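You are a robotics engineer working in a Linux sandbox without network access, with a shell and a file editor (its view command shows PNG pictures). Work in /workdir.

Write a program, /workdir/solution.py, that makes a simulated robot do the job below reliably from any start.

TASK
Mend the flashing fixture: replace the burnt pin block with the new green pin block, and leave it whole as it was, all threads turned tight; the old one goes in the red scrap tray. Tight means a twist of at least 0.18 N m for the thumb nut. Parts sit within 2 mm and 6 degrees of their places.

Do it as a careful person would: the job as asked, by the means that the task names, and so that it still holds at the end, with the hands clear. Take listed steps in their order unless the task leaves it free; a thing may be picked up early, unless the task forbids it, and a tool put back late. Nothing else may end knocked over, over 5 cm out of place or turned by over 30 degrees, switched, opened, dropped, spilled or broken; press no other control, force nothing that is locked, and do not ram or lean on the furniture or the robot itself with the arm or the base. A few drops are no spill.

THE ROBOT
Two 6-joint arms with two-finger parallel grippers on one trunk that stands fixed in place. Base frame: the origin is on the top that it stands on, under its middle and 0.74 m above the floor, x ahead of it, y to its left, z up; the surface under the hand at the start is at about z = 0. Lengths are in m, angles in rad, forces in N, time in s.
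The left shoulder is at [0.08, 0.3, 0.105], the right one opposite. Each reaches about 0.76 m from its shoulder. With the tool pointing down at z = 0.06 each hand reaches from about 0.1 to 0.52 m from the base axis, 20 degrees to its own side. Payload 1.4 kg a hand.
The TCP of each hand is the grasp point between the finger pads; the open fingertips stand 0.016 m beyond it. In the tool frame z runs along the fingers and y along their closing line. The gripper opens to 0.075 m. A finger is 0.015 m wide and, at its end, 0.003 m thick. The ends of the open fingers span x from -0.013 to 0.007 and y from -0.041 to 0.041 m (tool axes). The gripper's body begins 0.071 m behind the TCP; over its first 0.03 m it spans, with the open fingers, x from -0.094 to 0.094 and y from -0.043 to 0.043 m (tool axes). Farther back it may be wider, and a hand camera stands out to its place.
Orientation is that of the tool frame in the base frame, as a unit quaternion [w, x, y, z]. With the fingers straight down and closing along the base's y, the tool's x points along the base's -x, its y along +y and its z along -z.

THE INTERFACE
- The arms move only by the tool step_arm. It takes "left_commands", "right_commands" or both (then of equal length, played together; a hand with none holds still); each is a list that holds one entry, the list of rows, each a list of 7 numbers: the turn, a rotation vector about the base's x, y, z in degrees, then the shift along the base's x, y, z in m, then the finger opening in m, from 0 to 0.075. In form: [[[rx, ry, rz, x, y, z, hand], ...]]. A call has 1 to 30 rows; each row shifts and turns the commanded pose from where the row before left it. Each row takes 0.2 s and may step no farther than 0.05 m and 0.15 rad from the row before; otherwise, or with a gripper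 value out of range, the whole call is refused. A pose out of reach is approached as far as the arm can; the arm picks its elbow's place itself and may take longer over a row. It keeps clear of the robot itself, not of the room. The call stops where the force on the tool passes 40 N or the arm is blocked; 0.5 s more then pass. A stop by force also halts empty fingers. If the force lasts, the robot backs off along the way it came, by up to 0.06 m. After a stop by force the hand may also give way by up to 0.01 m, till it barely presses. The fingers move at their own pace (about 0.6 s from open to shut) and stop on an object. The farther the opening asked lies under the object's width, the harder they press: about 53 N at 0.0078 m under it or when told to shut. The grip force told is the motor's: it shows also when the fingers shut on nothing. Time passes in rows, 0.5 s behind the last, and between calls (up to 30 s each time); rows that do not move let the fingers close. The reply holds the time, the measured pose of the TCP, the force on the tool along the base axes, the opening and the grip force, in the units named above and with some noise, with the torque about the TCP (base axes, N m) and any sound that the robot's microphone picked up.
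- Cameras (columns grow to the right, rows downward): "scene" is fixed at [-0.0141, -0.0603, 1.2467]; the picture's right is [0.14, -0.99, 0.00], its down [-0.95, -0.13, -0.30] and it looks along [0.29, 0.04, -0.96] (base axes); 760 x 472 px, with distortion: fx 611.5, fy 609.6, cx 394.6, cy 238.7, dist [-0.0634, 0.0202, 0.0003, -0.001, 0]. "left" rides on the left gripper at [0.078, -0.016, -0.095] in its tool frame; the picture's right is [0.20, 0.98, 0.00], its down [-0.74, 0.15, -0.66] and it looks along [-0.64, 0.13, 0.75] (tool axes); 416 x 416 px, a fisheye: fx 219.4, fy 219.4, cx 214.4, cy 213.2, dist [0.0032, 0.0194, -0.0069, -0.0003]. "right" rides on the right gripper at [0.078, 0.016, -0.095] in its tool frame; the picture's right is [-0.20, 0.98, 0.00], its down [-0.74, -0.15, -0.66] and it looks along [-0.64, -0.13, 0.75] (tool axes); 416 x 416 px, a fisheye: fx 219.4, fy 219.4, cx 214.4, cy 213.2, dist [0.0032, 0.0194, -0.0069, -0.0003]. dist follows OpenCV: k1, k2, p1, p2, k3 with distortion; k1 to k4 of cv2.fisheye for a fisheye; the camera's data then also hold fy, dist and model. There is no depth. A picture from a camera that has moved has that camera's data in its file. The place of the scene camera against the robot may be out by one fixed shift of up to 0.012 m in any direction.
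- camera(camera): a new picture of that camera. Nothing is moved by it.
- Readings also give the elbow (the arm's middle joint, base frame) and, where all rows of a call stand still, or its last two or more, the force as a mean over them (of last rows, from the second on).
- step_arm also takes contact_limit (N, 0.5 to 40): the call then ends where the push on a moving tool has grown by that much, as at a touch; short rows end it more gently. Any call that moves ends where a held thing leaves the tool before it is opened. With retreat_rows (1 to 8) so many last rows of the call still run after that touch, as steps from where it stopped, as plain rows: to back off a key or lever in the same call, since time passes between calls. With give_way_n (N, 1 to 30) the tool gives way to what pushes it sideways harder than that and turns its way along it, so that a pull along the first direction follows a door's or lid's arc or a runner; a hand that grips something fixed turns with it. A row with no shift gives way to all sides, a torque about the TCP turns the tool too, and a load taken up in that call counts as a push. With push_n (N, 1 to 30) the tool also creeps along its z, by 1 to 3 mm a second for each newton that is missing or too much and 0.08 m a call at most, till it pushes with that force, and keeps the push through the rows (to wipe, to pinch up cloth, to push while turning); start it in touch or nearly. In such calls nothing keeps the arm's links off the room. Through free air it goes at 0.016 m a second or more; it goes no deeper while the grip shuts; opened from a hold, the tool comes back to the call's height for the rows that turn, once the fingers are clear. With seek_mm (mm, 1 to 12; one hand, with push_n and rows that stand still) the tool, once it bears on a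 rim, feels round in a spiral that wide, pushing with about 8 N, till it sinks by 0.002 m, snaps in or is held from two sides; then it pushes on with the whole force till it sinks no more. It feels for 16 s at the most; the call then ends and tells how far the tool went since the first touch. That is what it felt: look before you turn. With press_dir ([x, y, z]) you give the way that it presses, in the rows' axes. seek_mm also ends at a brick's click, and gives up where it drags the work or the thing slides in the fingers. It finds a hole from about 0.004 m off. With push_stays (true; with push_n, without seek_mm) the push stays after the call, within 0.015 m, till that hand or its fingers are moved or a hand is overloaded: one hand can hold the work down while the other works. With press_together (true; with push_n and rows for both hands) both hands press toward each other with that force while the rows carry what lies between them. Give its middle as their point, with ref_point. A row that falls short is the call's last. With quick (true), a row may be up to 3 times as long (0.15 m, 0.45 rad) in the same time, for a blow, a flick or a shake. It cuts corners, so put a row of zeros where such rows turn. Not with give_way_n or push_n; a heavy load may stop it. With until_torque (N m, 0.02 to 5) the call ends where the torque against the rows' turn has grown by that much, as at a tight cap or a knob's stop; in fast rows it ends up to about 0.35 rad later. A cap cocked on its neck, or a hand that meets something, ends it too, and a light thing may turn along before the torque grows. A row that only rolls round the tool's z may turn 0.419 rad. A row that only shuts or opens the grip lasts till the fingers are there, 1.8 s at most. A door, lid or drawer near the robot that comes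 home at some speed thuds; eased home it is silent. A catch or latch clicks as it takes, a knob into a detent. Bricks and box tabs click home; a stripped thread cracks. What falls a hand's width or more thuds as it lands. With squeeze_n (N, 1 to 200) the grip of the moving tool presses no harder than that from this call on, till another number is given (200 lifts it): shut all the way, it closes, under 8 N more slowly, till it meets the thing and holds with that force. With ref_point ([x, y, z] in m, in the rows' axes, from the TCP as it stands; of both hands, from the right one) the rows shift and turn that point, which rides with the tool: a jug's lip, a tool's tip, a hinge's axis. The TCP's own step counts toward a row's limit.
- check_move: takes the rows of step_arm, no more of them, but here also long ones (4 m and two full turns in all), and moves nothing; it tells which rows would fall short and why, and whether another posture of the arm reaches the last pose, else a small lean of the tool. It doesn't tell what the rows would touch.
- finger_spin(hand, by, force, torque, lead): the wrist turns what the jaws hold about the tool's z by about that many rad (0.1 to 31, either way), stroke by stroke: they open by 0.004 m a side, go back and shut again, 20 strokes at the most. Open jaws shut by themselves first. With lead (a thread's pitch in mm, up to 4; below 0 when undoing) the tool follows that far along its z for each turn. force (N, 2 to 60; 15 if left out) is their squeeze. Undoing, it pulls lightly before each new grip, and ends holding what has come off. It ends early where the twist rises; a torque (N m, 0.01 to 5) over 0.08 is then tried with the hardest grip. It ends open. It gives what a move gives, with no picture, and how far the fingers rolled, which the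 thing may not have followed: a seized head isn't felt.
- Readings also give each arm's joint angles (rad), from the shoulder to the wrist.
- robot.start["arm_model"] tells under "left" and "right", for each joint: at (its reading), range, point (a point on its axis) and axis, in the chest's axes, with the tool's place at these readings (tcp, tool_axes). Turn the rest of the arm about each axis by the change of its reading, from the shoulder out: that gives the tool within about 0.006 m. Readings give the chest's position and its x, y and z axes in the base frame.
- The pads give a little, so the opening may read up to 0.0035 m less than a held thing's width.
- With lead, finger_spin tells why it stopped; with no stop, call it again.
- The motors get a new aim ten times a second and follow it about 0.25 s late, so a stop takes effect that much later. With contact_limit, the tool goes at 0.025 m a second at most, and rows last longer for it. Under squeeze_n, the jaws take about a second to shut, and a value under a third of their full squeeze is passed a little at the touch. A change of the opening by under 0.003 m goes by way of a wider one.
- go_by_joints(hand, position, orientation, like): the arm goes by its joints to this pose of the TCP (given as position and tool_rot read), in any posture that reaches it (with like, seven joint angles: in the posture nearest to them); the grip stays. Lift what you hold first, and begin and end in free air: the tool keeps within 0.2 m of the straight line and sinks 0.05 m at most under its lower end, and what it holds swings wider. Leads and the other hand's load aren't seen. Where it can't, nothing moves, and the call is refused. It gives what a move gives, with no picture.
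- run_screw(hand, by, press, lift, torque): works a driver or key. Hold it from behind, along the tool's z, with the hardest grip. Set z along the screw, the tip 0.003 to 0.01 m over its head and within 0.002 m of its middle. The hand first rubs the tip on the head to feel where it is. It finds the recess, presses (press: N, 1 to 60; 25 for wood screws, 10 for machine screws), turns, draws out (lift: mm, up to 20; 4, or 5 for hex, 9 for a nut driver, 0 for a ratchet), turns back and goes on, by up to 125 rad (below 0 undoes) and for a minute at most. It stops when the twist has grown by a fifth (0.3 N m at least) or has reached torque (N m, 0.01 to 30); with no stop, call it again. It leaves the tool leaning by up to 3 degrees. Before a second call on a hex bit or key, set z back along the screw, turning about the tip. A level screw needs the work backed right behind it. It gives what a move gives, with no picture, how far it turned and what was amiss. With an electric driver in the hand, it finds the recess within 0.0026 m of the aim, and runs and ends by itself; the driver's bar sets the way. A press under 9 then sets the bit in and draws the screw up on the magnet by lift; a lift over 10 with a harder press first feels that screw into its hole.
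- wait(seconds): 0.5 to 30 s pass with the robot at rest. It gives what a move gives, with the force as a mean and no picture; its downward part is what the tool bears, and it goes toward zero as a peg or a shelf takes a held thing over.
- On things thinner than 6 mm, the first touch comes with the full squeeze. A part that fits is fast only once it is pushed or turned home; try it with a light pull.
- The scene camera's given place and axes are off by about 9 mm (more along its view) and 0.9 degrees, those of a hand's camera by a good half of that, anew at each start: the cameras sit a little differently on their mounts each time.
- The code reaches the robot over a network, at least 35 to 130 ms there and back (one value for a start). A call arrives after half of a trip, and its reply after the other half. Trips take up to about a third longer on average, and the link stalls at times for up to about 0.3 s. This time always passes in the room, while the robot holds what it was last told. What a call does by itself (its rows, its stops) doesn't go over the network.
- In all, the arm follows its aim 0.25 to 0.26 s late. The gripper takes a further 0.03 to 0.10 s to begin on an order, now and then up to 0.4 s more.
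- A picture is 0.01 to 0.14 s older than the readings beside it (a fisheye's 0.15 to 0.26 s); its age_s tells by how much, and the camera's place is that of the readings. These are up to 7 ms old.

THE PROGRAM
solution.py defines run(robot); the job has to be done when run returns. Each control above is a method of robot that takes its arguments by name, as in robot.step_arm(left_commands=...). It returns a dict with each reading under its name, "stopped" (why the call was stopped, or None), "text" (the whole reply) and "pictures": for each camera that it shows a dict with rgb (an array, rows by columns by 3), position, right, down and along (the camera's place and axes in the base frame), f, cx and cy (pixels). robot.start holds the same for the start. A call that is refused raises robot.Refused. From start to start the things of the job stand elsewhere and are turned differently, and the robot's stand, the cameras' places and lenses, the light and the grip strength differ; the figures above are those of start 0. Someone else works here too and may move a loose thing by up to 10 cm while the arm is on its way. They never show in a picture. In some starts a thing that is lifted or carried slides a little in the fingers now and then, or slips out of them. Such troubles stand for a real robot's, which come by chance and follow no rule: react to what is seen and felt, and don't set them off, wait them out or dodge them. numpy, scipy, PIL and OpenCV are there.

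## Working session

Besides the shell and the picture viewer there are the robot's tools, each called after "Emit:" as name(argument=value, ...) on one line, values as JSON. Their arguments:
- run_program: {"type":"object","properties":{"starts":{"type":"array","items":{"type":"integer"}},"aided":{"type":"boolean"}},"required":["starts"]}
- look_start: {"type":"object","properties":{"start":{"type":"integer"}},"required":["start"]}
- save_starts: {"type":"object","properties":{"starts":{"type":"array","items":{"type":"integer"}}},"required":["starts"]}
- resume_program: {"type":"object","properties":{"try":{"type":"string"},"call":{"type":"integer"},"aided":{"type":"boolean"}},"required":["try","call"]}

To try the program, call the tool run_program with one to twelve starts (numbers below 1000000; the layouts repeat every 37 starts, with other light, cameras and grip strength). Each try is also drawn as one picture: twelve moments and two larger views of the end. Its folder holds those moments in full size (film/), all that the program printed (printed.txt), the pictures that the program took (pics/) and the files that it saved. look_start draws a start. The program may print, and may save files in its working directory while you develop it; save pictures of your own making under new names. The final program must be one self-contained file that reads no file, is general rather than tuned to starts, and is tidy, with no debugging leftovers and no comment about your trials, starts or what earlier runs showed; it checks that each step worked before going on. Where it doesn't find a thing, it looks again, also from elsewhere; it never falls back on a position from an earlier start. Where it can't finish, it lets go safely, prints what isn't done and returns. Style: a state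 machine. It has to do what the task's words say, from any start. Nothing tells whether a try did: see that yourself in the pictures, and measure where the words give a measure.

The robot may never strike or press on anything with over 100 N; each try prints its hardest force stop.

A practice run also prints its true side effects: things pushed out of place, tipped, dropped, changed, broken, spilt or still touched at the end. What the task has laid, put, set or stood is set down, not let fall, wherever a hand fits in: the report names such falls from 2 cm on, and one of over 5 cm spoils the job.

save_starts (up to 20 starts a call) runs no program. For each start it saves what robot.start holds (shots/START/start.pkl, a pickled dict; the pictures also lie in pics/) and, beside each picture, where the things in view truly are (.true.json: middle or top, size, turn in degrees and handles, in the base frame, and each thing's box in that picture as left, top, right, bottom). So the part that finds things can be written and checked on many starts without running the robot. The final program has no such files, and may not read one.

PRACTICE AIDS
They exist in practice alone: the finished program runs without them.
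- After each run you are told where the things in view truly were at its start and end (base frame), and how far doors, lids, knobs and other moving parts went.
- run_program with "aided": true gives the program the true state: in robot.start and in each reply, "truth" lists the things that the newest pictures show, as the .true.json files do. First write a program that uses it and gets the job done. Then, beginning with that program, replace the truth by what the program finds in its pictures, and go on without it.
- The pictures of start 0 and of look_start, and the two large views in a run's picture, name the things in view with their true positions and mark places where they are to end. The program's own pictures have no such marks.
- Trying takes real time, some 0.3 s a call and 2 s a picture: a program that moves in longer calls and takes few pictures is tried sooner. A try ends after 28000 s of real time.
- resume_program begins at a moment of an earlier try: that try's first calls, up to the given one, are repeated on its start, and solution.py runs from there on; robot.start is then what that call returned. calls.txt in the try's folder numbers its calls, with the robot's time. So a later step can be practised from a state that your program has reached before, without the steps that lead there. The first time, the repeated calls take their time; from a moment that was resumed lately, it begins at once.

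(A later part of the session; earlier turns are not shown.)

```bash
cd /workdir && cat dev/head.txt dev/build.sh && cat dev/src/g_job.py
```

```text
"""Mend the flashing fixture: swap the burnt pin block for the green one.

The two thumb nuts come off, then the bridge, the reference board and the nest plate, and each is
parked on bare mat. The burnt block goes in the scrap tray and the green one takes its place. The
stack goes back as it was, and the nuts are run down and tightened.

The arms' readings lie millimetres and degrees from the truth, so each hand finds its place by
fitting the outlines of known shapes to its camera's pictures. The state machine is the class Job.
"""

#!/bin/bash
cat /workdir/dev/head.txt /workdir/dev/src/*.py > /workdir/solution.py
python3 -m pyflakes /workdir/solution.py 2>/dev/null; python3 -c "import ast;ast.parse(open('/workdir/solution.py').read())" && wc -l /workdir/solution.py
# ---------------------------------------------------------------- the job

class Job:
    """The state machine. Each state does one step, checks it and returns the next state."""

    # Places to look from: x and y from the fixture, the height and the turn. y and turn are the left arm's.
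    VIEWS = [(-0.06, 0.11, 0.125, -30), (0.02, 0.05, 0.125, 0), (0.0, 0.03, 0.12, -80)]
    MORE_VIEWS = [(0.04, 0.18, 0.14, 0), (-0.1, 0.2, 0.14, -30), (-0.1, 0.02, 0.14, -90), (0.03, 0.26, 0.14, 60)]
    PATIENCE = 10  # troubles with one part before giving up
    REPEATS = 30  # of one state with one part before giving up
    SWING = 100 * DEG  # of the wrist, to either side
    TIGHT = 0.35  # N m as read, the wrist's friction included

    def __init__(self, robot):
        self.link, self.bench = Link(robot), Bench()
        self.arms = [Arm(self.link, "left"), Arm(self.link, "right")]
        self.planner = Planner(self.bench, self.arms)
        self.arm = self.arms[0]  # the one at work; the other waits at home
        self.part = self.grip = None
        self.troubles, self.visits = Counter(), Counter()

    def run(self):
        state = self.begin
        while state:
            state = self.advance(state)

    def advance(self, state):
        self.visits[state.__name__, self.part] += 1
        try:
            following = state()
        except Trouble as trouble:
            print(f"{state.__name__}, {self.part.name if self.part else 'bench'}: {trouble}")
            self.troubles[self.part] += 1
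            if state in (self.pick, self.grasp):
                self.planner.failures[self.part, self.arm, self.grip.kind] += 1
            if state == self.park and self.arm.load and self.part.spot is not None:
                self.part.tried.append(self.part.spot)
            following = self.recover
        stuck = self.troubles[self.part] >= self.PATIENCE or max(self.visits.values()) >= self.REPEATS
        return self.give_up if stuck and following else following

    # What the states share

    def use(self, arm):
        if arm is not self.arm:
            self.travel(self.arm.home)
            self.arm = arm

    def travel(self, goal):
        self.arm.move(*self.planner.route(self.arm, goal))

    def rise(self, height):
        """Go straight up, gently."""
        tool = self.arm.tool()
        self.arm.move(*self.arm.path(tool, raised(tool, height))[1:], pace=0.008)

    def view(self, arm, x, y, z, turn):
        self.use(arm)
        self.travel(self.bench.base.frame @ tool_at((x, y * arm.side, z), turn * arm.side * DEG))

    def look(self):
        """A picture from the working hand; it also tells where the hand and its load truly are."""
        arm, marks = self.arm, self.bench.landmarks()
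        picture = arm.look()
        if arm.load and not arm.find_hold(picture):
            print(f"the {arm.load.name} does not show clearly in the fingers")
        picture.carried = arm.carried()
        picture.oriented = arm.take_bearings(picture, [(mark.shape, mark.frame) for mark in marks],
                                             self.bench.things(*marks) + picture.carried).good
        picture.carried = arm.carried()
        return picture

    def sight(self, part):
        """Look at a part that the hand is near; tells whether both are placed."""
        picture = self.look()
        if part.seated:
            return picture.oriented
        if not self.bench.locate(picture, part):
            return False
        if not self.bench.on_fixture(part.frame):
            self.arm.take_bearings(picture, [(part.shape, part.frame)], self.bench.things(part))
        return True

    def line_up(self, goal):
        """Bring the tool onto the frame that goal() gives, by looking and correcting."""
        for _ in range(4):
            self.arm.settle(goal())
            oriented = self.look().oriented
            error = gap(goal(), self.arm.tool())
            if oriented and norm(error[:2]) < 0.0009 and abs(error[2]) < 0.0015 and abs(error[5]) < 0.6 * DEG:
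                return
        if not oriented:
            raise Trouble("the fixture does not show")

    def hunt(self, thing):
        """Look for a thing from all round, first with the hand at work."""
        arms = [self.arm] if self.arm.load else sorted(self.arms, key=lambda arm: arm is not self.arm)
        for views in (self.VIEWS, self.MORE_VIEWS):
            for arm in arms:
                for view in views:
                    self.view(arm, *view)
                    if self.bench.locate(self.look(), thing):
                        return
        raise Trouble(f"the {thing.name} was not found")

    def nut_height(self, nut):
        """Look how high the nut sits on its stud; where it does not show, the height reckoned from its turns."""
        picture = self.look()
        quality, frame = self.bench.fit(picture, nut, nut.frame, spread(0.3, 0.3, 3, 0.5, 0.5, 0.1))
        return frame[2, 3] if quality > 0.6 and picture.oriented else nut.frame[2, 3]

    def on_nut(self, nut, turn):
        """The tool frame for gripping the nut with the wrist turned by so much."""
        place = nut.frame[:3, 3] + nut.grips[0].tool[:3, 3]
        return tool_at(place, self.arm.chain.bearing(place) + turn)

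    def wind_up(self, nut, turn):
        """Bring the open fingers round the nut with the wrist turned by so much."""
        arm, tool = self.arm, self.on_nut(nut, turn)
        arm.opening = nut.grips[0].opening
        if norm(gap(tool, arm.tool())[:3]) > 0.01:
            self.travel(raised(tool, 0.025))
            self.look()
            arm.trim()
            arm.move(*arm.path(arm.tool(), tool)[1:], pace=0.008)
            if not self.look().oriented:
                raise Trouble("the fixture does not show")
        else:
            arm.roll(tool_at(tool[:3, 3], arm.chain.heading(arm.tool())), tool)
        arm.settle(arm.path(arm.tool(), tool)[-1], 0.002)

    def stroke(self, nut, sense, squeeze):
        """Turn the nut by one swing of the wrist, down the thread if sense is 1 and up if it is -1."""
        arm, start = self.arm, self.on_nut(nut, sense * self.SWING)
        self.wind_up(nut, sense * self.SWING)
        nut.frame = raised(nut.frame, -sense * self.SWING / np.pi * nut.PITCH)
        arm.opening = 0.0
        arm.roll(start, self.on_nut(nut, -sense * self.SWING), squeeze_n=squeeze)
        if abs(arm.read("opening") - nut.WIDTH) > 0.004:
            raise Trouble("the fingers have lost it")

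    def feel(self, tool, height):
        """Touch the level that lies this far under the fingertips' place, and go up from there."""
        arm, level = self.arm, raised(tool, -height)
        arm.lower(raised(level, -0.005), level[2, 3] + 0.0025)
        touched = arm.tool()[2, 3]
        if touched > level[2, 3] + 0.006:
            raise Trouble("the hand meets something on the way down")
        if height <= 0.002:
            return arm.move(arm.sink_to(touched + 0.001))
        spare = 0.0019
        for _ in range(4):
            arm.settle(raised(tool, touched - level[2, 3] + spare))
            arm.loosen()
            excess = arm.tool()[2, 3] - touched - height - 0.0013
            if abs(excess) < 0.0009:
                return
            spare -= excess / 2

    def lift(self):
        """Draw the part that the fingers are shut on clear; tells whether it came. If not, they let go."""
        arm, part, grip, tool = self.arm, self.part, self.grip, self.arm.tool()
        step = gap(inv(tool) @ part.frame, inv(grip.tool)) * [1, 0, 1, 0, 1, 0]
        arm.take(part, grip, moved(inv(grip.tool), step))
        seated, part.seated = part.seated, False
        if not arm.draw(raised(tool, self.bench.headroom(part, part.frame))):
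            arm.move(tool, pace=0.008)
            part.seated = seated and part in self.bench.nuts
            arm.open(grip.opening)
            return False
        self.planner.failures.clear()
        self.bench.vacate(part)
        self.look()
        if part.lie != UPRIGHT and not grip.makeshift:
            arm.take(part, grip._replace(makeshift=True), arm.hold @ part.tip(grip))
        return True

    def set_down(self, frame):
        """Lower the load onto this frame, which lies just below, and let go."""
        arm, part = self.arm, self.arm.load
        tool = frame @ inv(arm.hold)
        if not arm.lower(raised(tool, -0.01), tool[2, 3] + 0.004):
            raise Trouble("it met nothing to rest on")
        if arm.tool()[2, 3] > tool[2, 3] + 0.007:
            raise Trouble("it met something on the way down")
        part.frame = levelled(arm.tool() @ arm.hold, frame[2, 3])
        arm.release()
        self.rise(0.04)

    # States

    def begin(self):
        """Find the fixture in the scene camera's picture or, failing that, from the hands."""
        bench, picture = self.bench, Picture(self.link.shot("scene"))
        others = [(arm, y) for y in (0.15, 0.05) for arm in self.arms]
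        while not bench.find_fixture(picture):
            if not others:
                raise Trouble("the fixture was not found")
            arm, y = others.pop(0)
            self.use(arm)
            self.travel(tool_at((0.3, y * arm.side, 0.14), 0))
            picture = arm.look()
        for thing in (bench.tray, bench.new):
            thing.frame = bench.discover(picture, thing)
        return self.survey

    def survey(self):
        """Look round with both hands for the tray, the green block and room for the parts."""
        bench = self.bench
        for arm in self.arms:
            mounted = False
            for view in self.VIEWS:
                self.view(arm, *view)
                mounted = mounted or arm.find_mount()
                picture = self.look()
                if picture.oriented:
                    for thing in (bench.tray, bench.new):
                        if thing.frame is None or norm(thing.frame[:2, 3] - picture.camera[:2, 3]) < 0.15:
                            bench.locate(picture, thing)
                    bench.note_mat(picture)
            if not mounted:
                raise Trouble(f"the {arm.hand} fingers do not show clearly")
        return self.allot

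    def allot(self):
        """Keep the handiest room on the mat for the parts that are hardest to place."""
        for thing in (self.bench.tray, self.bench.new):
            if thing.frame is None:
                self.hunt(thing)
        for part in (self.bench.plate, self.bench.bridge, self.bench.board):
            hold = self.planner.choose_hold(part, False)
            part.spot = self.planner.choose_spot(hold.arm, hold.grip, part)
        return self.choose

    def choose(self):
        """Pick the next part to work on, and the arm for it."""
        bench, due = self.bench, self.bench.due()
        if not due:
            return self.inspect
        part = self.part = due[0]
        if part is bench.old and bench.in_tray(part) and (self.troubles[part] > 3 or not self.planner.can_take(part)):
            print("the burnt pin block has fallen into the tray where the fingers do not get at it")
            bench.scrapped = True
            return self.choose
        if part in bench.nuts and part.seated:
            self.use(self.planner.spinner(part))
            return self.screw if bench.scrapped else self.unscrew
        _, arm, self.grip = self.planner.choose_hold(part, bench.scrapped or part is bench.old)
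        self.use(arm)
        return self.pick

    def unscrew(self):
        """Turn the nut till it has climbed to the end of its thread, and lift it off."""
        nut = self.part
        nut.tight = False
        self.stroke(nut, -1, nut.squeeze)
        while nut.frame[2, 3] < nut.seat[2, 3]:
            self.stroke(nut, -1, nut.squeeze)
        nut.frame = self.bench.seat_of(nut)
        self.grip = nut.grips[0]._replace(tool=inv(nut.frame) @ self.on_nut(nut, self.SWING))
        if self.lift():
            return self.deliver
        nut.frame = levelled(nut.frame, min(self.nut_height(nut) + 0.001, nut.seat[2, 3]))
        return self.unscrew

    def pick(self):
        """Bring the open fingers down round the part."""
        def has_changed():
            change = gap(part.frame, planned)
            return norm(change[:3]) > 0.015 or abs(change[5]) > 10 * DEG or part.lie != lie

        arm, part, grip, bench = self.arm, self.part, self.grip, self.bench
        planned, lie, nested = part.frame, part.lie, part is bench.board and bench.at_seat(part, part.frame)
        arm.opening = grip.width + arm.SPARE if nested else grip.opening
        self.travel(raised(planned @ grip.tool, 0.045))
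        if not self.sight(part):
            part.misses.append(planned[:3, 3])
            self.planner.failures[part, arm, grip.kind] += 0.4
            return self.find
        if has_changed():
            return self.choose
        if part is bench.new and lie == UPRIGHT and not bench.label_read:
            raise Trouble("its label does not show from this side")
        # For a low grip the height is felt out: on the board's own disc in the nest, else on the mat.
        tips = grip.kind.place[2]
        ledge = BOARD_DISC if nested else 0.0 if tips < 0.004 and part.frame[2, 3] == 0 else None
        for height in (part.top - tips + 0.006, 0.0 if ledge is None else 0.002):
            planned = part.frame
            arm.move(*arm.path(arm.tool(), raised(planned @ grip.tool, height))[1:], pace=0.008)
            if not self.sight(part) or has_changed():
                raise Trouble("it does not show under the hand")
            arm.settle(raised(part.frame @ grip.tool, height))
        if ledge is not None:
            self.feel(part.frame @ grip.tool, tips - ledge)
        return self.grasp

    def grasp(self):
        """Shut the fingers, a little higher if they catch on something wider, and lift the part."""
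        arm, part, wide = self.arm, self.part, self.arm.opening
        for _ in range(3):
            excess = arm.shut(part.squeeze) - self.grip.width
            if -0.004 < excess < 0.002:
                break
            arm.open(wide)
            if excess < 0:
                raise Trouble("the fingers have missed it")
            arm.settle(raised(arm.tool(), 0.0015))
        else:
            raise Trouble("the fingers do not get to its sides")
        if self.lift():
            return self.deliver
        if part in self.bench.nuts and self.bench.at_seat(part, part.frame):
            part.frame, part.seated = self.bench.seat_of(part), True
        raise Trouble("it does not come away")

    def deliver(self):
        """Decide where the load goes."""
        arm, part = self.arm, self.part
        if not self.bench.scrapped and part is not self.bench.old:
            return self.park
        if self.planner.choose_goal(arm, arm.present_grip(), part) is None:
            return self.park
        return self.discard if part is self.bench.old else self.seat

    def park(self):
        """Put the load down on bare mat."""
        arm, part, bench = self.arm, self.part, self.bench
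        part.spot = self.planner.choose_spot(arm, arm.present_grip(), part)
        self.travel(raised(part.spot, 0.035) @ inv(arm.hold))
        bench.note_strays(self.look())
        if not bench.is_free(part, part.spot):
            raise Trouble("the spot is taken")
        arm.move(*arm.path(arm.tool(), raised(part.spot, 0.008) @ inv(arm.hold))[1:], pace=0.008)
        self.set_down(part.spot)
        part.spot = None
        return self.check

    def discard(self):
        """Put the burnt block down in the tray."""
        arm, bench = self.arm, self.bench
        for height in (0.06, 0.035):
            goal = self.planner.choose_goal(arm, arm.present_grip(), bench.old)
            if goal is None:
                return self.park
            self.travel(raised(goal, height) @ inv(arm.hold))
            if not bench.locate(self.look(), bench.tray):
                self.hunt(bench.tray)
                return self.deliver
        goal = flat_pose(*bench.tray.frame[:2, 3], bench.TRAY_FLOOR, yaw_of(goal))
        if norm(gap(goal, arm.tool() @ arm.hold)[:2]) > 0.012:
            raise Trouble("the tray has moved")
        arm.move(*arm.path(arm.tool(), raised(goal, 0.008) @ inv(arm.hold))[1:], pace=0.008)
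        self.set_down(goal)
        bench.scrapped = True
        return self.check

    def seat(self):
        """Put the load in its place in the fixture, and see that it is all the way down."""
        arm, part, bench = self.arm, self.part, self.bench
        goal = self.planner.choose_goal(arm, arm.present_grip(), part)
        if goal is None:
            return self.park
        over = raised(goal, part.entry + 0.004 - goal[2, 3])
        self.travel(raised(over, 0.012) @ inv(arm.hold))
        self.look()
        self.line_up(lambda: over @ inv(arm.hold))
        for attempt in range(3):
            tool = goal @ inv(arm.hold)
            if attempt:
                arm.jiggle(tool)
            arm.lower(raised(tool, -0.008), tool[2, 3] + 0.002, most=7)
            self.look()
            off = gap(arm.tool() @ arm.hold, goal)
            if norm(off[:2]) > 0.0016 + 0.0003 * self.troubles[part]:
                break
            if part in bench.nuts and off[2] < -0.004:
                part.lay(OVERTURNED)
                arm.take(part, arm.grip._replace(makeshift=True), arm.hold @ pose(UP * 0.004))
                raise Trouble("it finds no thread, so it is upside down")
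            if off[2] < 0.002:
                arm.release()
                part.frame = bench.seat_of(part)
                return self.verify
        raise Trouble(f"it stays {norm(off[:3]):.4f} m from its place")

    def verify(self):
        """See that the part has stayed in its seat; from two sides unless the studs hold it."""
        arm, part = self.arm, self.part
        self.rise(0.03)
        place = np.r_[part.frame[:2, 3], max(arm.tool()[2, 3], 0.1)]
        bearing = arm.chain.bearing(place)
        turn = wrap(arm.chain.heading(arm.tool()) - bearing)
        pictures, needed = [], 1 if part.entry == STUD_TOP else 2
        for swing in (0, 100, 10, 90):
            if swing:
                self.travel(tool_at(place, bearing + turn - np.copysign(swing * DEG, turn)))
            pictures.append(self.look())
            if len(pictures) >= needed and self.bench.shows_seated(pictures[-needed:], part):
                part.seated = True
                return self.choose
        raise Trouble("it does not sit in its place")

    def check(self):
        """See how the part that has left the fingers lies."""
        return self.choose if self.sight(self.part) else self.find

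    def screw(self):
        """Run the nut down with a light grip, which slips before it could do harm."""
        nut = self.part
        while nut.frame[2, 3] > nut.HOME + 0.0003:
            self.stroke(nut, 1, 12)
        return self.tighten

    def tighten(self):
        """Turn the nut in small steps till it takes the torque, and see that it is down."""
        nut, arm = self.part, self.arm
        for _ in range(4):
            self.wind_up(nut, self.SWING)
            nut.frame = levelled(nut.frame, max(self.nut_height(nut) - 0.0005, nut.HOME))
            if nut.frame[2, 3] > nut.HOME + 0.002:
                return self.screw
            if abs(arm.shut(60) - nut.WIDTH) > 0.004:
                raise Trouble("the fingers have missed it")
            turn, step = self.SWING, 6 * DEG
            while turn > -self.SWING:
                turn -= step
                arm.move(arm.reachable(self.on_nut(nut, turn)))
                torque = arm.read("ft_torque")[2]
                if torque > self.TIGHT:
                    arm.open(nut.grips[0].opening)
                    nut.frame, nut.tight = levelled(nut.frame, nut.HOME), True
                    self.rise(0.02)
                    return self.choose
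                step = (5 if torque > 0.13 else 16) * DEG
        raise Trouble("it does not come tight")

    def find(self):
        """Look for a part that is not where it was."""
        self.hunt(self.part)
        return self.choose

    def inspect(self):
        """Look over the finished work."""
        bench = self.bench
        self.part = bench.old
        self.hunt(bench.tray)
        if not bench.locate(self.look(), bench.old):
            self.hunt(bench.old)
        return self.choose if bench.due() else self.finish

    def recover(self):
        """Get clear of the work, and go on from how things stand."""
        arm, part = self.arm, self.part
        if not arm.load:
            arm.let_go()
        if arm.tool()[2, 3] < 0.11:
            self.rise(0.025)
        arm.trim()
        if part is None:
            return self.begin if self.bench.base.frame is None else self.survey
        if arm.load:
            return self.deliver
        return self.choose if part.seated else self.check

    def give_up(self):
        """Put down what is held, draw back and tell what is left to do."""
        arm, bench = self.arm, self.bench
        with suppress(Trouble):
            if arm.load:
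                self.park()
        with suppress(Trouble):
            if arm.load:
                arm.lower(arm.sink_to(FINGER_REACH), arm.tool()[2, 3])
        with suppress(Trouble):
            arm.let_go()
            self.travel(arm.home)
        left = [f"the {part.name} is not {'in the tray' if part is bench.old else 'in its place'}"
                for part in (bench.old, bench.new, *bench.stack)
                if not (bench.scrapped if part is bench.old else part.seated)]
        left += [f"the {nut.name} is not tight" for nut in bench.nuts if not nut.tight]
        print("Not done:", "; ".join(left) or "the last check")

    def finish(self):
        """Take the hand clear of the work."""
        self.travel(self.arm.home)
        print("Done: the green pin block is fitted, both nuts are tight and the burnt block is in the tray.")


def run(robot):
    Job(robot).run()
```

```bash
cd /workdir && cat dev/src/e_bench.py dev/src/f_plan.py
```

```text
# ---------------------------------------------------------------- the bench

UPRIGHT, ON_SIDE, OVERTURNED = range(3)


def is_propped(frame):
    """Whether a thing at this frame is up on something, wholly or with one side."""
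    return frame[2, 3] > 0.01 or (frame[2, 3] > 0.003 and tilt_of(frame) > 8 * DEG)


class Thing:
    """Something on the bench, and its frame as last seen."""

    def __init__(self, name, shape, period):
        self.name, self.frame, self.seated, self.lie = name, None, False, UPRIGHT
        self.handled = False
        self.misses = []  # places where a close look did not find it
        self.reshape(shape, period)

    def reshape(self, shape, period):
        self.shape, self.points = shape, shape_points(shape)
        self.period = period * DEG  # the turn after which it looks the same; 0 if it is round
        self.size = np.ptp(self.points, axis=0)
        self.top = self.points[:, 2].max()


# A way to take a part: the tool's frame in the part's, the width there and the opening to come down with.
# Grips that differ only in their lean are of one kind. A makeshift serves only to move it to a free spot.
Grip = namedtuple("Grip", "tool width opening kind makeshift")
Kind = namedtuple("Kind", "place turn")


def grips(places, width, opening, turns, leans=(0,), makeshift=False):
    """Grips with the fingertips at each of the places, and the tool turned and leaning by these degrees."""
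    return [Grip(tool_at(place + UP * FINGER_NEAR * abs(np.sin(lean * DEG)), turn * DEG, lean * DEG)
                 @ pose(-UP * FINGER_REACH), width, opening, Kind(place, turn), makeshift)
            for place in places for turn in turns for lean in leans]


class Part(Thing):
    """A piece of the fixture.

    seat is its foot in the fixture's frame, entry the foot's height where it first meets the fixture,
    twist the degrees by which it may sit askew between the fingers.
    """

    def __init__(self, name, shape, period, seat, entry, ways, squeeze=40, twist=0.5):
        super().__init__(name, shape, period)
        self.seat, self.entry, self.grips, self.squeeze, self.twist = pose(seat), entry, ways, squeeze, twist
        self.spot = None  # a place on the mat that is kept free for it
        self.tight = True  # only a nut can be loose
        self.tried = []  # places where it has lain already, or could not be put down


class Tumbler(Part):
    """A part that the hand can set upright again.

    When it lies on its side, slant is how far the hand can lean, edgeways is the place and width of a grip
    on its two faces, and its foot shows.
    """

    def __init__(self, name, shape, period, seat, entry, ways, height, slant, edgeways, foot=()):
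        super().__init__(name, shape, period, seat, entry, ways)
        width, opening = ways[0].width, ways[0].opening
        side, over = pose((-0.009, 0, width / 2), rot([0, np.pi / 2, 0])), pose(UP * height, rot([0, np.pi, 0]))
        # For each way to lie: the upright part's frame within it, its shape, period and grips.
        self.lies = [(np.eye(4), shape, period, ways),
                     (side, [Turned(solid, side) for solid in (*shape, *foot)], 360,
                      grips([(0, 0, width - 0.0185)], width, opening, [0], [-slant])
                      + grips([(0, 0, width - 0.0175)], width, opening, (0, 180), makeshift=True)
                      + grips([edgeways[0]], edgeways[1], 0.034, (90, 270), makeshift=True)),
                     (over, [Turned(solid, over) for solid in shape], period,
                      grips([(0, 0, height - 0.012)], width, opening, range(0, 360, 90), [-35])
                      + grips([(0, 0, height - 0.011)], width, opening, range(0, 360, period or 30), makeshift=True))]

    def lay(self, lie):
        """Take it to lie this way. If it has tumbled, the grips that lean serve to tip it."""
        self.lie, (_, shape, period, self.grips) = lie, self.lies[lie]
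        self.reshape(shape, period)

    def tip(self, grip):
        """Take it to lie a quarter turn nearer upright; returns its new frame within the old."""
        change = flat_pose(0, 0, 0, grip.kind.turn * DEG) @ self.lies[self.lie][0] @ inv(self.lies[self.lie - 1][0])
        self.lay(self.lie - 1)
        return change


class Nut(Tumbler):
    """A thumb nut. Its seat is where the thread begins; screwed home, its foot is at HOME."""

    HOME, PITCH, WIDTH = 0.059, 0.001, 0.0256

    def __init__(self, name, y):
        super().__init__(name, NUT, 0, (0, y, 0.065), STUD_TOP,
                         grips([(0, 0, 0.006)], self.WIDTH, 0.046, range(0, 360, 30)),
                         0.014, 37, ((-0.002, 0, 0.007), 0.014), [NUT_COLLAR])


class Bench:
    """What lies where. The fixture as the scene camera sees it anchors all frames."""

    LABEL = np.array([[x, y, 0.015] for x in (-0.0175, -0.0165) for y in np.linspace(-0.0155, -0.0095, 7)])
    TRAY_FLOOR = 0.004
    MAT_END = 0.13  # behind the fixture's middle
    LEVELS = (0, 0.006, 0.018, 0.033, 0.04, 0.059)  # the mat, the parked plate and the fixture's tiers
    # How a thing may lie on the mat, in its seat, and on top of another.
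    LEVEL, FLAT, TILTED = spread(6, 6, 1.5, 1, 1, 15), spread(2, 2, 0.2, 0.3, 0.3, 15), spread(4, 4, 3, 4, 4, 15)

    def __init__(self):
        block = (90, (0, 0, 0.018), 0.022,
                 grips([(0, 0, 0.0095)], 0.042, 0.062, (0, 90, 180, 270), (0, -10, 10, -20, 20)),
                 0.018, 44, ((0, 0, 0.034), 0.015))
        self.old = Tumbler("burnt pin block", OLD_BLOCK, *block)
        self.new = Tumbler("green pin block", NEW_BLOCK, *block)
        self.plate = Part("nest plate", PLATE, 180, (0, 0, 0.034), STUD_TOP,
                          grips([(0, 0, 0.0008)], 0.05, 0.07, (90, 270), (0, -6, 6))
                          + grips([(x, 0, 0.0008) for x in (-0.021, 0.021)], 0.008, 0.024, (90, 270), makeshift=True))
        self.board = Part("reference board", BOARD, 360, (0, 0, 0.037), 0.04,
                          grips([(-0.003, 0, 0.0037)], 0.023, 0.05, (90, 270), (0, -4, 4))
                          + grips([(0, 0, 0.0008)], 0.035, 0.046, range(0, 360, 30), makeshift=True),
                          squeeze=20, twist=3)
        self.bridge = Part("red bridge", BRIDGE, 180, (0, 0, 0.04), STUD_TOP,
                           grips([(0, 0, 0.008)], 0.022, 0.042, (90, 270), (0, -8, 8))
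                           + grips([(0, y, 0.008) for y in (-0.05, 0.05)], 0.022, 0.034, (90, 270), makeshift=True))
        self.nuts = [Nut("left thumb nut", STUD_Y), Nut("right thumb nut", -STUD_Y)]
        self.base, self.tray = Thing("base", BASE, 180), Thing("scrap tray", TRAY, 90)
        self.stack = [self.plate, self.board, self.bridge, *self.nuts]  # over the pin block, from the bottom up
        self.scrapped = self.label_read = False
        self.bare = np.zeros(BENCH_CELLS.shape[:2], bool)

    def seat_of(self, part):
        return self.base.frame @ part.seat

    def goals(self, part):
        """The frames that the part may end in; none while it lies tumbled."""
        if part.lie != UPRIGHT:
            return []
        frame = raised(self.tray.frame, self.TRAY_FLOOR) if part is self.old else self.seat_of(part)
        turns = range(0, 360, 30) if part is self.old or part in self.nuts else [0]
        return [frame @ flat_pose(0, 0, 0, turn * DEG) for turn in turns]

    def due(self):
        """The parts that still need work, in order: down to the burnt block, then up again."""
        if self.old.seated or self.at_seat(self.old, self.old.frame):
            return [part for part in self.stack[::-1] if part.frame[2, 3] > 0] + [self.old]
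        return [self.old] * (not self.scrapped) + [part for part in (self.new, *self.stack)
                                                   if not (part.seated and part.tight)]

    def things(self, *but):
        """All that is known to lie about, as (shape, frame)."""
        return [(thing.shape, thing.frame) for thing in (self.base, self.old, self.new, self.tray, *self.stack)
                if thing.frame is not None and thing not in but]

    def landmarks(self):
        return [self.base] + [part for part in (self.plate, self.bridge) if part.seated]

    def on_fixture(self, frame):
        return (np.abs(apply(inv(self.base.frame), frame[:3, 3])[:2]) < BASE[0].hi[:2]).all()

    def at_seat(self, part, frame):
        """Whether the part, at this frame, lies in its seat or very near it."""
        return part.lie == UPRIGHT and norm(gap(frame, self.seat_of(part))[:3]) < 0.008

    def headroom(self, part, frame):
        """How far the part has to be lifted from this frame to come clear."""
        return max(0.012, (part.entry + 0.004 - frame[2, 3]) * self.on_fixture(frame))

    # Finding things in pictures

    def find_fixture(self, picture):
        """Place the assembled fixture; tells whether it was found."""
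        places = {part: flat_pose(*part.seat[:2, 3], Nut.HOME if part in self.nuts else part.seat[2, 3])
                  for part in (self.old, *self.stack)}
        parts = [(BASE, np.eye(4))] + [(part.shape, places[part]) for part in (self.plate, self.bridge, *self.nuts)]
        found = [search(picture, flat_pose(*middle[:2]), parts, 0.024, np.arange(-9, 10, 3) * DEG, grain=0.003)
                 for middle in blobs(picture, "red", 0.055, 8e-4, 6e-3)]
        score, frame = max(found, key=lambda x: x[0], default=(0, None))
        if score < 0.45:
            return False
        fit = Fit(picture, lambda step: inv(picture.camera) @ moved(frame, step),
                  spread(5, 5, 0.01, 0.01, 0.01, 3), parts, reaches=(3, 2, 2))
        self.base.frame = levelled(moved(frame, fit.step), 0)
        for part, place in places.items():
            part.frame, part.seated = self.base.frame @ place, True
        return True

    def fit(self, picture, thing, frame, prior):
        """How well the picture shows the thing near this frame, from 0 to 1, and its frame there."""
        parts, others = [(thing.shape, np.eye(4))], self.things(thing) + picture.carried

        def guess():
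            yaws = np.arange(-9, 10, 3) * DEG if thing.period else [0]
            return gap(search(picture, frame, parts, 0.012, yaws, others)[1], frame)

        fit = best_fit(picture, lambda step: inv(picture.camera) @ moved(frame, step), prior, parts,
                       [(shape, inv(frame) @ at) for shape, at in others], guess)
        return fit.quality * (fit.count >= 20), moved(frame, fit.step)

    def is_other_nut(self, picture, thing, frame):
        """Whether the thing is a nut that, at this frame, would only be a view of the other one."""
        eye, middle = picture.camera[:3, 3], apply(frame, thing.points).mean(0, keepdims=True)
        others = [(nut.shape, nut.frame) for nut in self.nuts if nut is not thing and nut.frame is not None]
        return thing in self.nuts and hidden(eye, 1.5 * middle - 0.5 * eye, others)[0]

    def discover(self, picture, thing, level=0.0):
        """Where the thing seems to lie, on the mat or, at this level, on something else; or None."""
        parts, others = [(thing.shape, np.eye(4))], self.things(thing) + picture.carried
        mark = thing.shape[0]
        area = np.prod(np.sort(np.ptp(mark.samples[0], axis=0))[1:])
        grain = 0.002 if area < 0.0015 else 0.003
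        yaws = np.arange(-thing.period / 2, thing.period / 2 + 1e-6, 3.2 * grain / norm(thing.size[:2]))
        last = 0.0 if thing.frame is None else yaw_of(thing.frame)
        farthest = self.base.frame[0, 3] + (0.14 if thing is self.plate else 0.19)  # the wood behind is tan too
        frames = [flat_pose(*middle[:2], level, last)
                  for middle in blobs(picture, mark.hue, level + 0.7 * thing.top, 0.2 * area, 3 * area, others)]
        found = [search(picture, frame, parts, 0.012 + 0.12 * thing.size.max(), yaws, others, grain)
                 for frame in frames
                 if (clearance(frame[None, :3, 3], self.things(thing)) < 0.015 if level else frame[0, 3] < farthest)]

        def credible(frame):
            eye, points = picture.camera[:3, 3], apply(frame, thing.points)
            shown = picture.sees(picture.where(points)) & ~hidden(eye, points + unit(eye - points) * 0.003, others)
            return (shown.mean() > 0.6 and norm(frame[:3, 3] - eye) < 1.7 * eye[2]
                    and (thing is self.tray or clearance(points.mean(0)[None], others) > 0.003)
                    and not self.is_other_nut(picture, thing, frame)
                    and all(norm(miss[:2] - frame[:2, 3]) > 0.015 for miss in thing.misses))

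        return next((frame for score, frame in sorted(found, key=lambda x: -x[0]) if score > 0.45 and credible(frame)),
                    None)

    def leanings(self, picture, thing, frame):
        """Frames that look much like this level one, but with one side of the thing up on another."""
        eye, top, others = picture.camera[:3, 3], apply(frame, UP * thing.top), self.things(thing)
        for way in circle(4):
            span = np.abs(way) @ thing.size
            for angle in np.arctan(np.array([0.011, 0.023]) / span):
                turn = rot_z(yaw_of(frame)) @ rot(np.cross(way, UP) * angle)
                height = thing.top * np.cos(angle) + span / 2 * np.sin(angle)
                leaning = pose(eye + (top - eye) * (height - eye[2]) / (top[2] - eye[2]) - thing.top * turn[:, 2], turn)
                if clearance(apply(leaning, thing.points[thing.points @ way > 0]), others) < 0.004:
                    yield leaning

    def best_place(self, picture, thing):
        """How well and where a loose thing shows: about where it was, or else anywhere."""
        def best_of(frames):
            fits = [self.fit(picture, thing, frame, self.TILTED if is_propped(frame) or thing.lie else self.LEVEL)
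                    for frame in frames if frame is not None]
            return max((fit for fit in fits if not self.is_other_nut(picture, thing, fit[1])),
                       key=lambda x: x[0], default=(0, None))

        quality, frame = best_of(self.resting(thing))
        if isinstance(thing, Part) and quality and norm(gap(frame, self.seat_of(thing))[:2]) < 0.006:
            flat, seated = self.fit(picture, thing, levelled(frame, thing.seat[2, 3]), self.FLAT)
            if flat > min(quality - 0.1, 0.75):
                quality, frame = flat, seated
        if quality < 0.85:
            levels = self.LEVELS if thing.frame is not None and is_propped(thing.frame) else [0]
            better, elsewhere = best_of(self.discover(picture, thing, level) for level in levels)
            if 0 < better < 0.85 and thing.handled and thing.lie == UPRIGHT:
                leaning = best_of(self.leanings(picture, thing, elsewhere))
                if leaning[0] > max(better + 0.08, 0.8):
                    better, elsewhere = leaning
            if better > max(quality + 0.1, 0.68):
                quality, frame = better, elsewhere
                self.label_read &= thing is not self.new
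        if quality and thing.lie == ON_SIDE and thing in self.nuts:
            better, turned = best_of([frame @ flat_pose(0, 0, 0, np.pi)])
            if better > quality + 0.05:
                quality, frame = better, turned
        return quality, frame

    def locate(self, picture, thing):
        """Update where and how a loose thing lies; tells whether it shows."""
        quality, frame = self.best_place(picture, thing)
        if quality < 0.75 and isinstance(thing, Tumbler) and thing.handled:
            lie = thing.lie
            thing.lay(UPRIGHT if lie == ON_SIDE else ON_SIDE)
            better, other = self.best_place(picture, thing)
            if better > max(quality + 0.15, 0.7):
                quality, frame = better, other
            else:
                thing.lay(lie)
        if quality < 0.6:
            return False
        thing.frame = frame if is_propped(frame) else levelled(frame, self.floor(thing, frame))
        if thing in self.stack and thing.frame[2, 3] == 0:
            thing.spot = None
        if thing is self.new and thing.lie == UPRIGHT and not self.label_read:
            self.read_top(picture)
        if thing is self.old:
            self.scrapped &= self.in_tray(thing)
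        return True

    def in_tray(self, part):
        return part.frame[2, 3] == self.TRAY_FLOOR

    def floor(self, thing, frame):
        """The height of what the thing lies on when off the fixture: the tray, the parked plate or the mat."""
        for under, half, height in ((self.tray, 0.04, self.TRAY_FLOOR), (self.plate, PLATE[0].hi[:2], self.plate.top)):
            if (thing not in (under, self.tray) and under.frame is not None
                    and (np.abs(apply(inv(under.frame), frame[:3, 3])[:2]) < half).all()):
                return height
        return 0.0

    def resting(self, thing):
        """Frames in which the thing may have come to rest from where it last was."""
        frame = thing.frame
        if frame is None:
            return []
        if thing is self.tray or not self.on_fixture(frame):
            return [levelled(frame, self.floor(thing, frame))] + [frame] * int(is_propped(frame) and frame[2, 3] < 0.03)
        seat = levelled(frame, thing.seat[2, 3])
        if norm(gap(seat, self.seat_of(thing))[:2]) > 0.006:
            return [frame]
        return [seat, frame] + [levelled(frame, STUD_SHOULDER)] * (thing is self.plate)

    def shows_seated(self, pictures, part):
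        """Whether the pictures agree that the part lies in its seat; one that stands high seems to shift."""
        fits = [self.fit(picture, part, self.seat_of(part), self.FLAT) for picture in pictures]
        offs = np.array([gap(frame, self.seat_of(part)) for _, frame in fits])
        off = offs.mean(0)
        return (all(picture.oriented and quality > 0.6 for picture, (quality, _) in zip(pictures, fits))
                and norm(np.ptp(offs[:, :2], axis=0)) < 0.0016
                and norm(off[:2]) < 0.002 and (abs(off[5]) < 4 * DEG or not part.period))

    def read_top(self, picture):
        """Turn the green block's frame so that its label lies where the seated block's belongs.

        If there is plain green where its pins should be, it lies upside down.
        """
        block = self.new
        pins = picture.where(apply(block.frame, 0.008 * circle(12) + UP * block.top))[None]
        if norm(picture.camera[:3, 3] - block.frame[:3, 3]) > 0.22:
            return
        if block.handled and picture.sees(pins).all() and sample(picture.hue("green"), pins).mean() > 0.8:
            return block.lay(OVERTURNED)
        frames = [block.frame @ flat_pose(0, 0, 0, k * np.pi / 2) for k in range(4)]
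        pixels = picture.where(np.array([apply(turned, self.LABEL) for turned in frames]))
        colours = sample(picture.image, pixels).mean(1)
        whiteness = np.where(picture.sees(pixels).all(1), colours[:, 0] / (colours[:, 1] + 0.05), np.nan)
        shown = np.sort(whiteness[~np.isnan(whiteness)])
        if len(shown) >= 3 and shown[-1] > shown[-2] + 0.12:
            block.frame, self.label_read = frames[np.nanargmax(whiteness)], True

    # Room on the mat

    def note_mat(self, picture):
        seen, bare = bare_cells(picture, self.things())
        self.bare[seen] = bare[seen]

    def note_strays(self, picture):
        """Mark where something has come to lie on the mat."""
        self.bare &= ~coloured_cells(picture, self.things() + picture.carried)

    def vacate(self, part):
        """Mark that the part has been lifted from where it lay."""
        if part.frame[2, 3] == 0:
            self.bare |= cv2.dilate(covered_cells([(part.shape, part.frame)]), np.ones((11, 11))) > 0
        part.tried.append(part.frame)
        part.frame, part.misses, part.handled = None, [], True
        self.label_read &= part is not self.new

    def room(self, part):
        """For each cell, how far it lies from all that is in the part's way."""
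        taken = self.things(part) + [(other.shape, other.spot) for other in self.stack
                                     if other.spot is not None and other is not part]
        free = cv2.morphologyEx(self.bare.astype(np.uint8), cv2.MORPH_CLOSE, np.ones((2, 2)))
        x = BENCH_CELLS[..., 0]
        free[(covered_cells(taken) > 0) | (x < 0.1) | (x > self.base.frame[0, 3] + self.MAT_END)] = 0
        return cv2.distanceTransform(free, cv2.DIST_L2, 5) * CELL

    @staticmethod
    def room_at(room, points, places, yaw):
        """The least room round these points of a part at each of the places."""
        points = places[:, None] + apply(flat_pose(0, 0, 0, yaw), points)
        return sample(room, (points - BENCH_CELLS[0, 0])[..., 1::-1] / CELL).min(1)

    def is_free(self, part, spot):
        return self.room_at(self.room(part), part.points, spot[None, :3, 3], yaw_of(spot))[0] > 0.01

    def free_spots(self, part, grip):
        """Frames on bare mat with room for the part and for the hand in this grip, the handiest first."""
        hand = apply(grip.tool, hand_points(grip.opening))
        points = np.vstack([part.points[::3], hand[(hand[:, 2] < 0.012) & (norm(hand[:, :2]) > 0.07)]])
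        middle, room, places = self.base.frame[:3, 3], self.room(part), BENCH_CELLS[::7, ::7].reshape(-1, 3)
        places = places[norm(places - middle) < 0.27]
        spots = []
        for turn in np.arange(-180, 180, 30) * DEG:
            yaw = yaw_of(self.base.frame) + turn
            margin = self.room_at(room, points, places, yaw)
            cost = (norm(places - middle) + 8 * np.maximum(0.026 - margin, 0) + 0.015 * abs(turn)
                    + 0.5 * np.maximum(places[:, 0] - middle[0], 0))
            spots += [(cost[k], *places[k, :2], yaw) for k in np.flatnonzero(margin > 0.014)]
        return [flat_pose(x, y, 0, yaw) for _, x, y, yaw in sorted(spots)]

    def overreach(self, points):
        """How far the points go behind the mat or towards the robot's own frame.

        Behind the mat a card leans back, and to the left of it stands a rig with an upright front.
        """
        x, y, z = (points - self.base.frame[:3, 3]).T
        behind = x - self.MAT_END - 0.7 * z * ((y < 0.18) | (z > 0.07))
        return max(0.0, behind.max(), 0.065 - points[:, 0].min(), 0.088 - norm(points[:, None, :2] - POSTS).min())


# ---------------------------------------------------------------- planning

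Hold = namedtuple("Hold", "effort arm grip")


class Planner:
    """Chooses arms, grips, parking spots and routes."""

    def __init__(self, bench, arms):
        self.bench, self.arms = bench, arms
        self.failures = Counter()  # by part, arm and kind of grip, where the part now lies

    def effort(self, arm, grip, part, frame):
        """How awkward it is to hold the part like this at that frame; infinite if it cannot be done."""
        bench, tool, seated = self.bench, frame @ grip.tool, self.bench.at_seat(part, frame)
        across = -arm.side * tool[1, 3]  # towards the other arm
        if across > 0.11 or (seated and grip.makeshift):
            return np.inf
        slack = arm.slack(raised(tool, bench.headroom(part, frame)))
        if slack < -2 * DEG or arm.slack(tool) < DEG:
            return np.inf
        points = apply(tool, hand_points(grip.opening))
        room = 1 if seated else clearance(points, bench.things(part))
        if room < 0.002:
            return np.inf
        lean = tilt_of(tool[:3, :3] @ DOWN)
        room = np.clip(room - 0.01 * lean, 0.002, 0.012)
        if grip.makeshift or part.lie != UPRIGHT:
            lean = 0
        stretch = norm(tool[:2, 3] - arm.chain.points[0, :2])  # far out the arm is soft
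        return (np.exp(1 - slack / (4 * DEG)) + lean / (15 * DEG) + 0.012 / room - 1
                + 100 * bench.overreach(points) + 20 * max(across - 0.07, 0) + 25 * max(stretch - 0.4, 0))

    def holds(self, part, frames):
        """Each arm and grip with its least effort over these frames; without frames any proper grip will do."""
        return [Hold(min((self.effort(arm, grip, part, frame) for frame in frames),
                         default=np.inf if grip.makeshift else 0), arm, grip)
                for arm in self.arms for grip in part.grips]

    @staticmethod
    def easiest(holds):
        return sorted((hold for hold in holds if hold.effort < np.inf), key=lambda hold: hold.effort)

    def can_take(self, part):
        return any(hold.effort < np.inf for hold in self.holds(part, [part.frame]))

    def choose_hold(self, part, to_goal):
        """How to take the part: with a grip that also serves at its goal if there is one."""
        here = self.holds(part, [part.frame])
        there = self.holds(part, self.bench.goals(part)) if to_goal else here
        relay = 3 + min(b.effort for b in there)
        whole = [a._replace(effort=a.effort + (relay if a.grip.makeshift else min(b.effort, relay))
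                            + 2.5 * self.failures[part, a.arm, a.grip.kind]) for a, b in zip(here, there)]
        for hold in self.easiest(whole):
            if hold.arm.clears_body(part.frame @ hold.grip.tool):
                return hold
        raise Trouble(f"no hand can take the {part.name} to where it has to go")

    def choose_goal(self, arm, grip, part):
        """The goal frame for the part in this grip, or None if it had better be taken afresh."""
        goals = self.bench.goals(part)
        efforts = [self.effort(arm, grip, part, goal) for goal in goals]
        least = min(efforts, default=np.inf)
        if least < 4 or least < 4 + min(hold.effort for hold in self.holds(part, goals)):
            return goals[np.argmin(efforts)]
        return None

    def choose_spot(self, arm, grip, part):
        """A free spot where this grip can put the part down and, if possible, from which it can be taken on."""
        onward = {}
        for hold in self.easiest(self.holds(part, self.bench.goals(part))):
            onward.setdefault((hold.arm, hold.grip.kind), hold)
        least = min((hold.effort for hold in onward.values()), default=0)
        kept = [part.spot] if part.spot is not None and self.bench.is_free(part, part.spot) else []
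        best = (np.inf, None)
        for spot in (kept + self.bench.free_spots(part, grip))[:1500]:
            repeats = sum(norm(gap(spot, other)[:2]) < 0.03 for other in part.tried)
            effort, then = self.effort(arm, grip, part, spot) + 4 * repeats, 20
            if effort < best[0]:
                for hold in onward.values():
                    if hold.effort - least < min(then, best[0] - effort):
                        then = min(then, hold.effort - least + self.effort(hold.arm, hold.grip, part, spot))
                best = min(best, (effort + then, spot), key=lambda x: x[0])
            if best[0] < 1.5:
                break
        if best[1] is None:
            raise Trouble(f"there is no room to put the {part.name} down")
        return best[1]

    def spinner(self, nut):
        """The arm that best reaches the nut through a whole stroke."""
        place = (self.bench.seat_of(nut) @ nut.grips[0].tool)[:3, 3]
        return max(self.arms, key=lambda arm: arm.slack(tool_at(place, arm.chain.bearing(place))))

    def route(self, arm, goal):
        """Tool frames from where the arm is to the goal: up, across as low as is clear, and down."""
        start, others = arm.tool(), self.bench.things()
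        points = hand_points(max(arm.opening, float(arm.read("opening"))))
        if arm.load:
            points = np.vstack([points, apply(arm.hold, arm.load.points)])
        for height in np.arange(max(start[2, 3], goal[2, 3]), 0.2, 0.008):
            over = [raised(frame, height - frame[2, 3]) for frame in (start, goal)]
            across = arm.path(*over)
            swept = np.vstack([apply(frame, points) for frame in across])
            if swept[:, 2].min() > 0.033 and clearance(swept[swept[:, 2] < 0.1], others) > 0.014:
                return arm.path(start, over[0])[1:] + across[1:] + arm.path(over[1], goal)[1:]
        raise Trouble(f"the {arm.hand} arm has no clear way")
```

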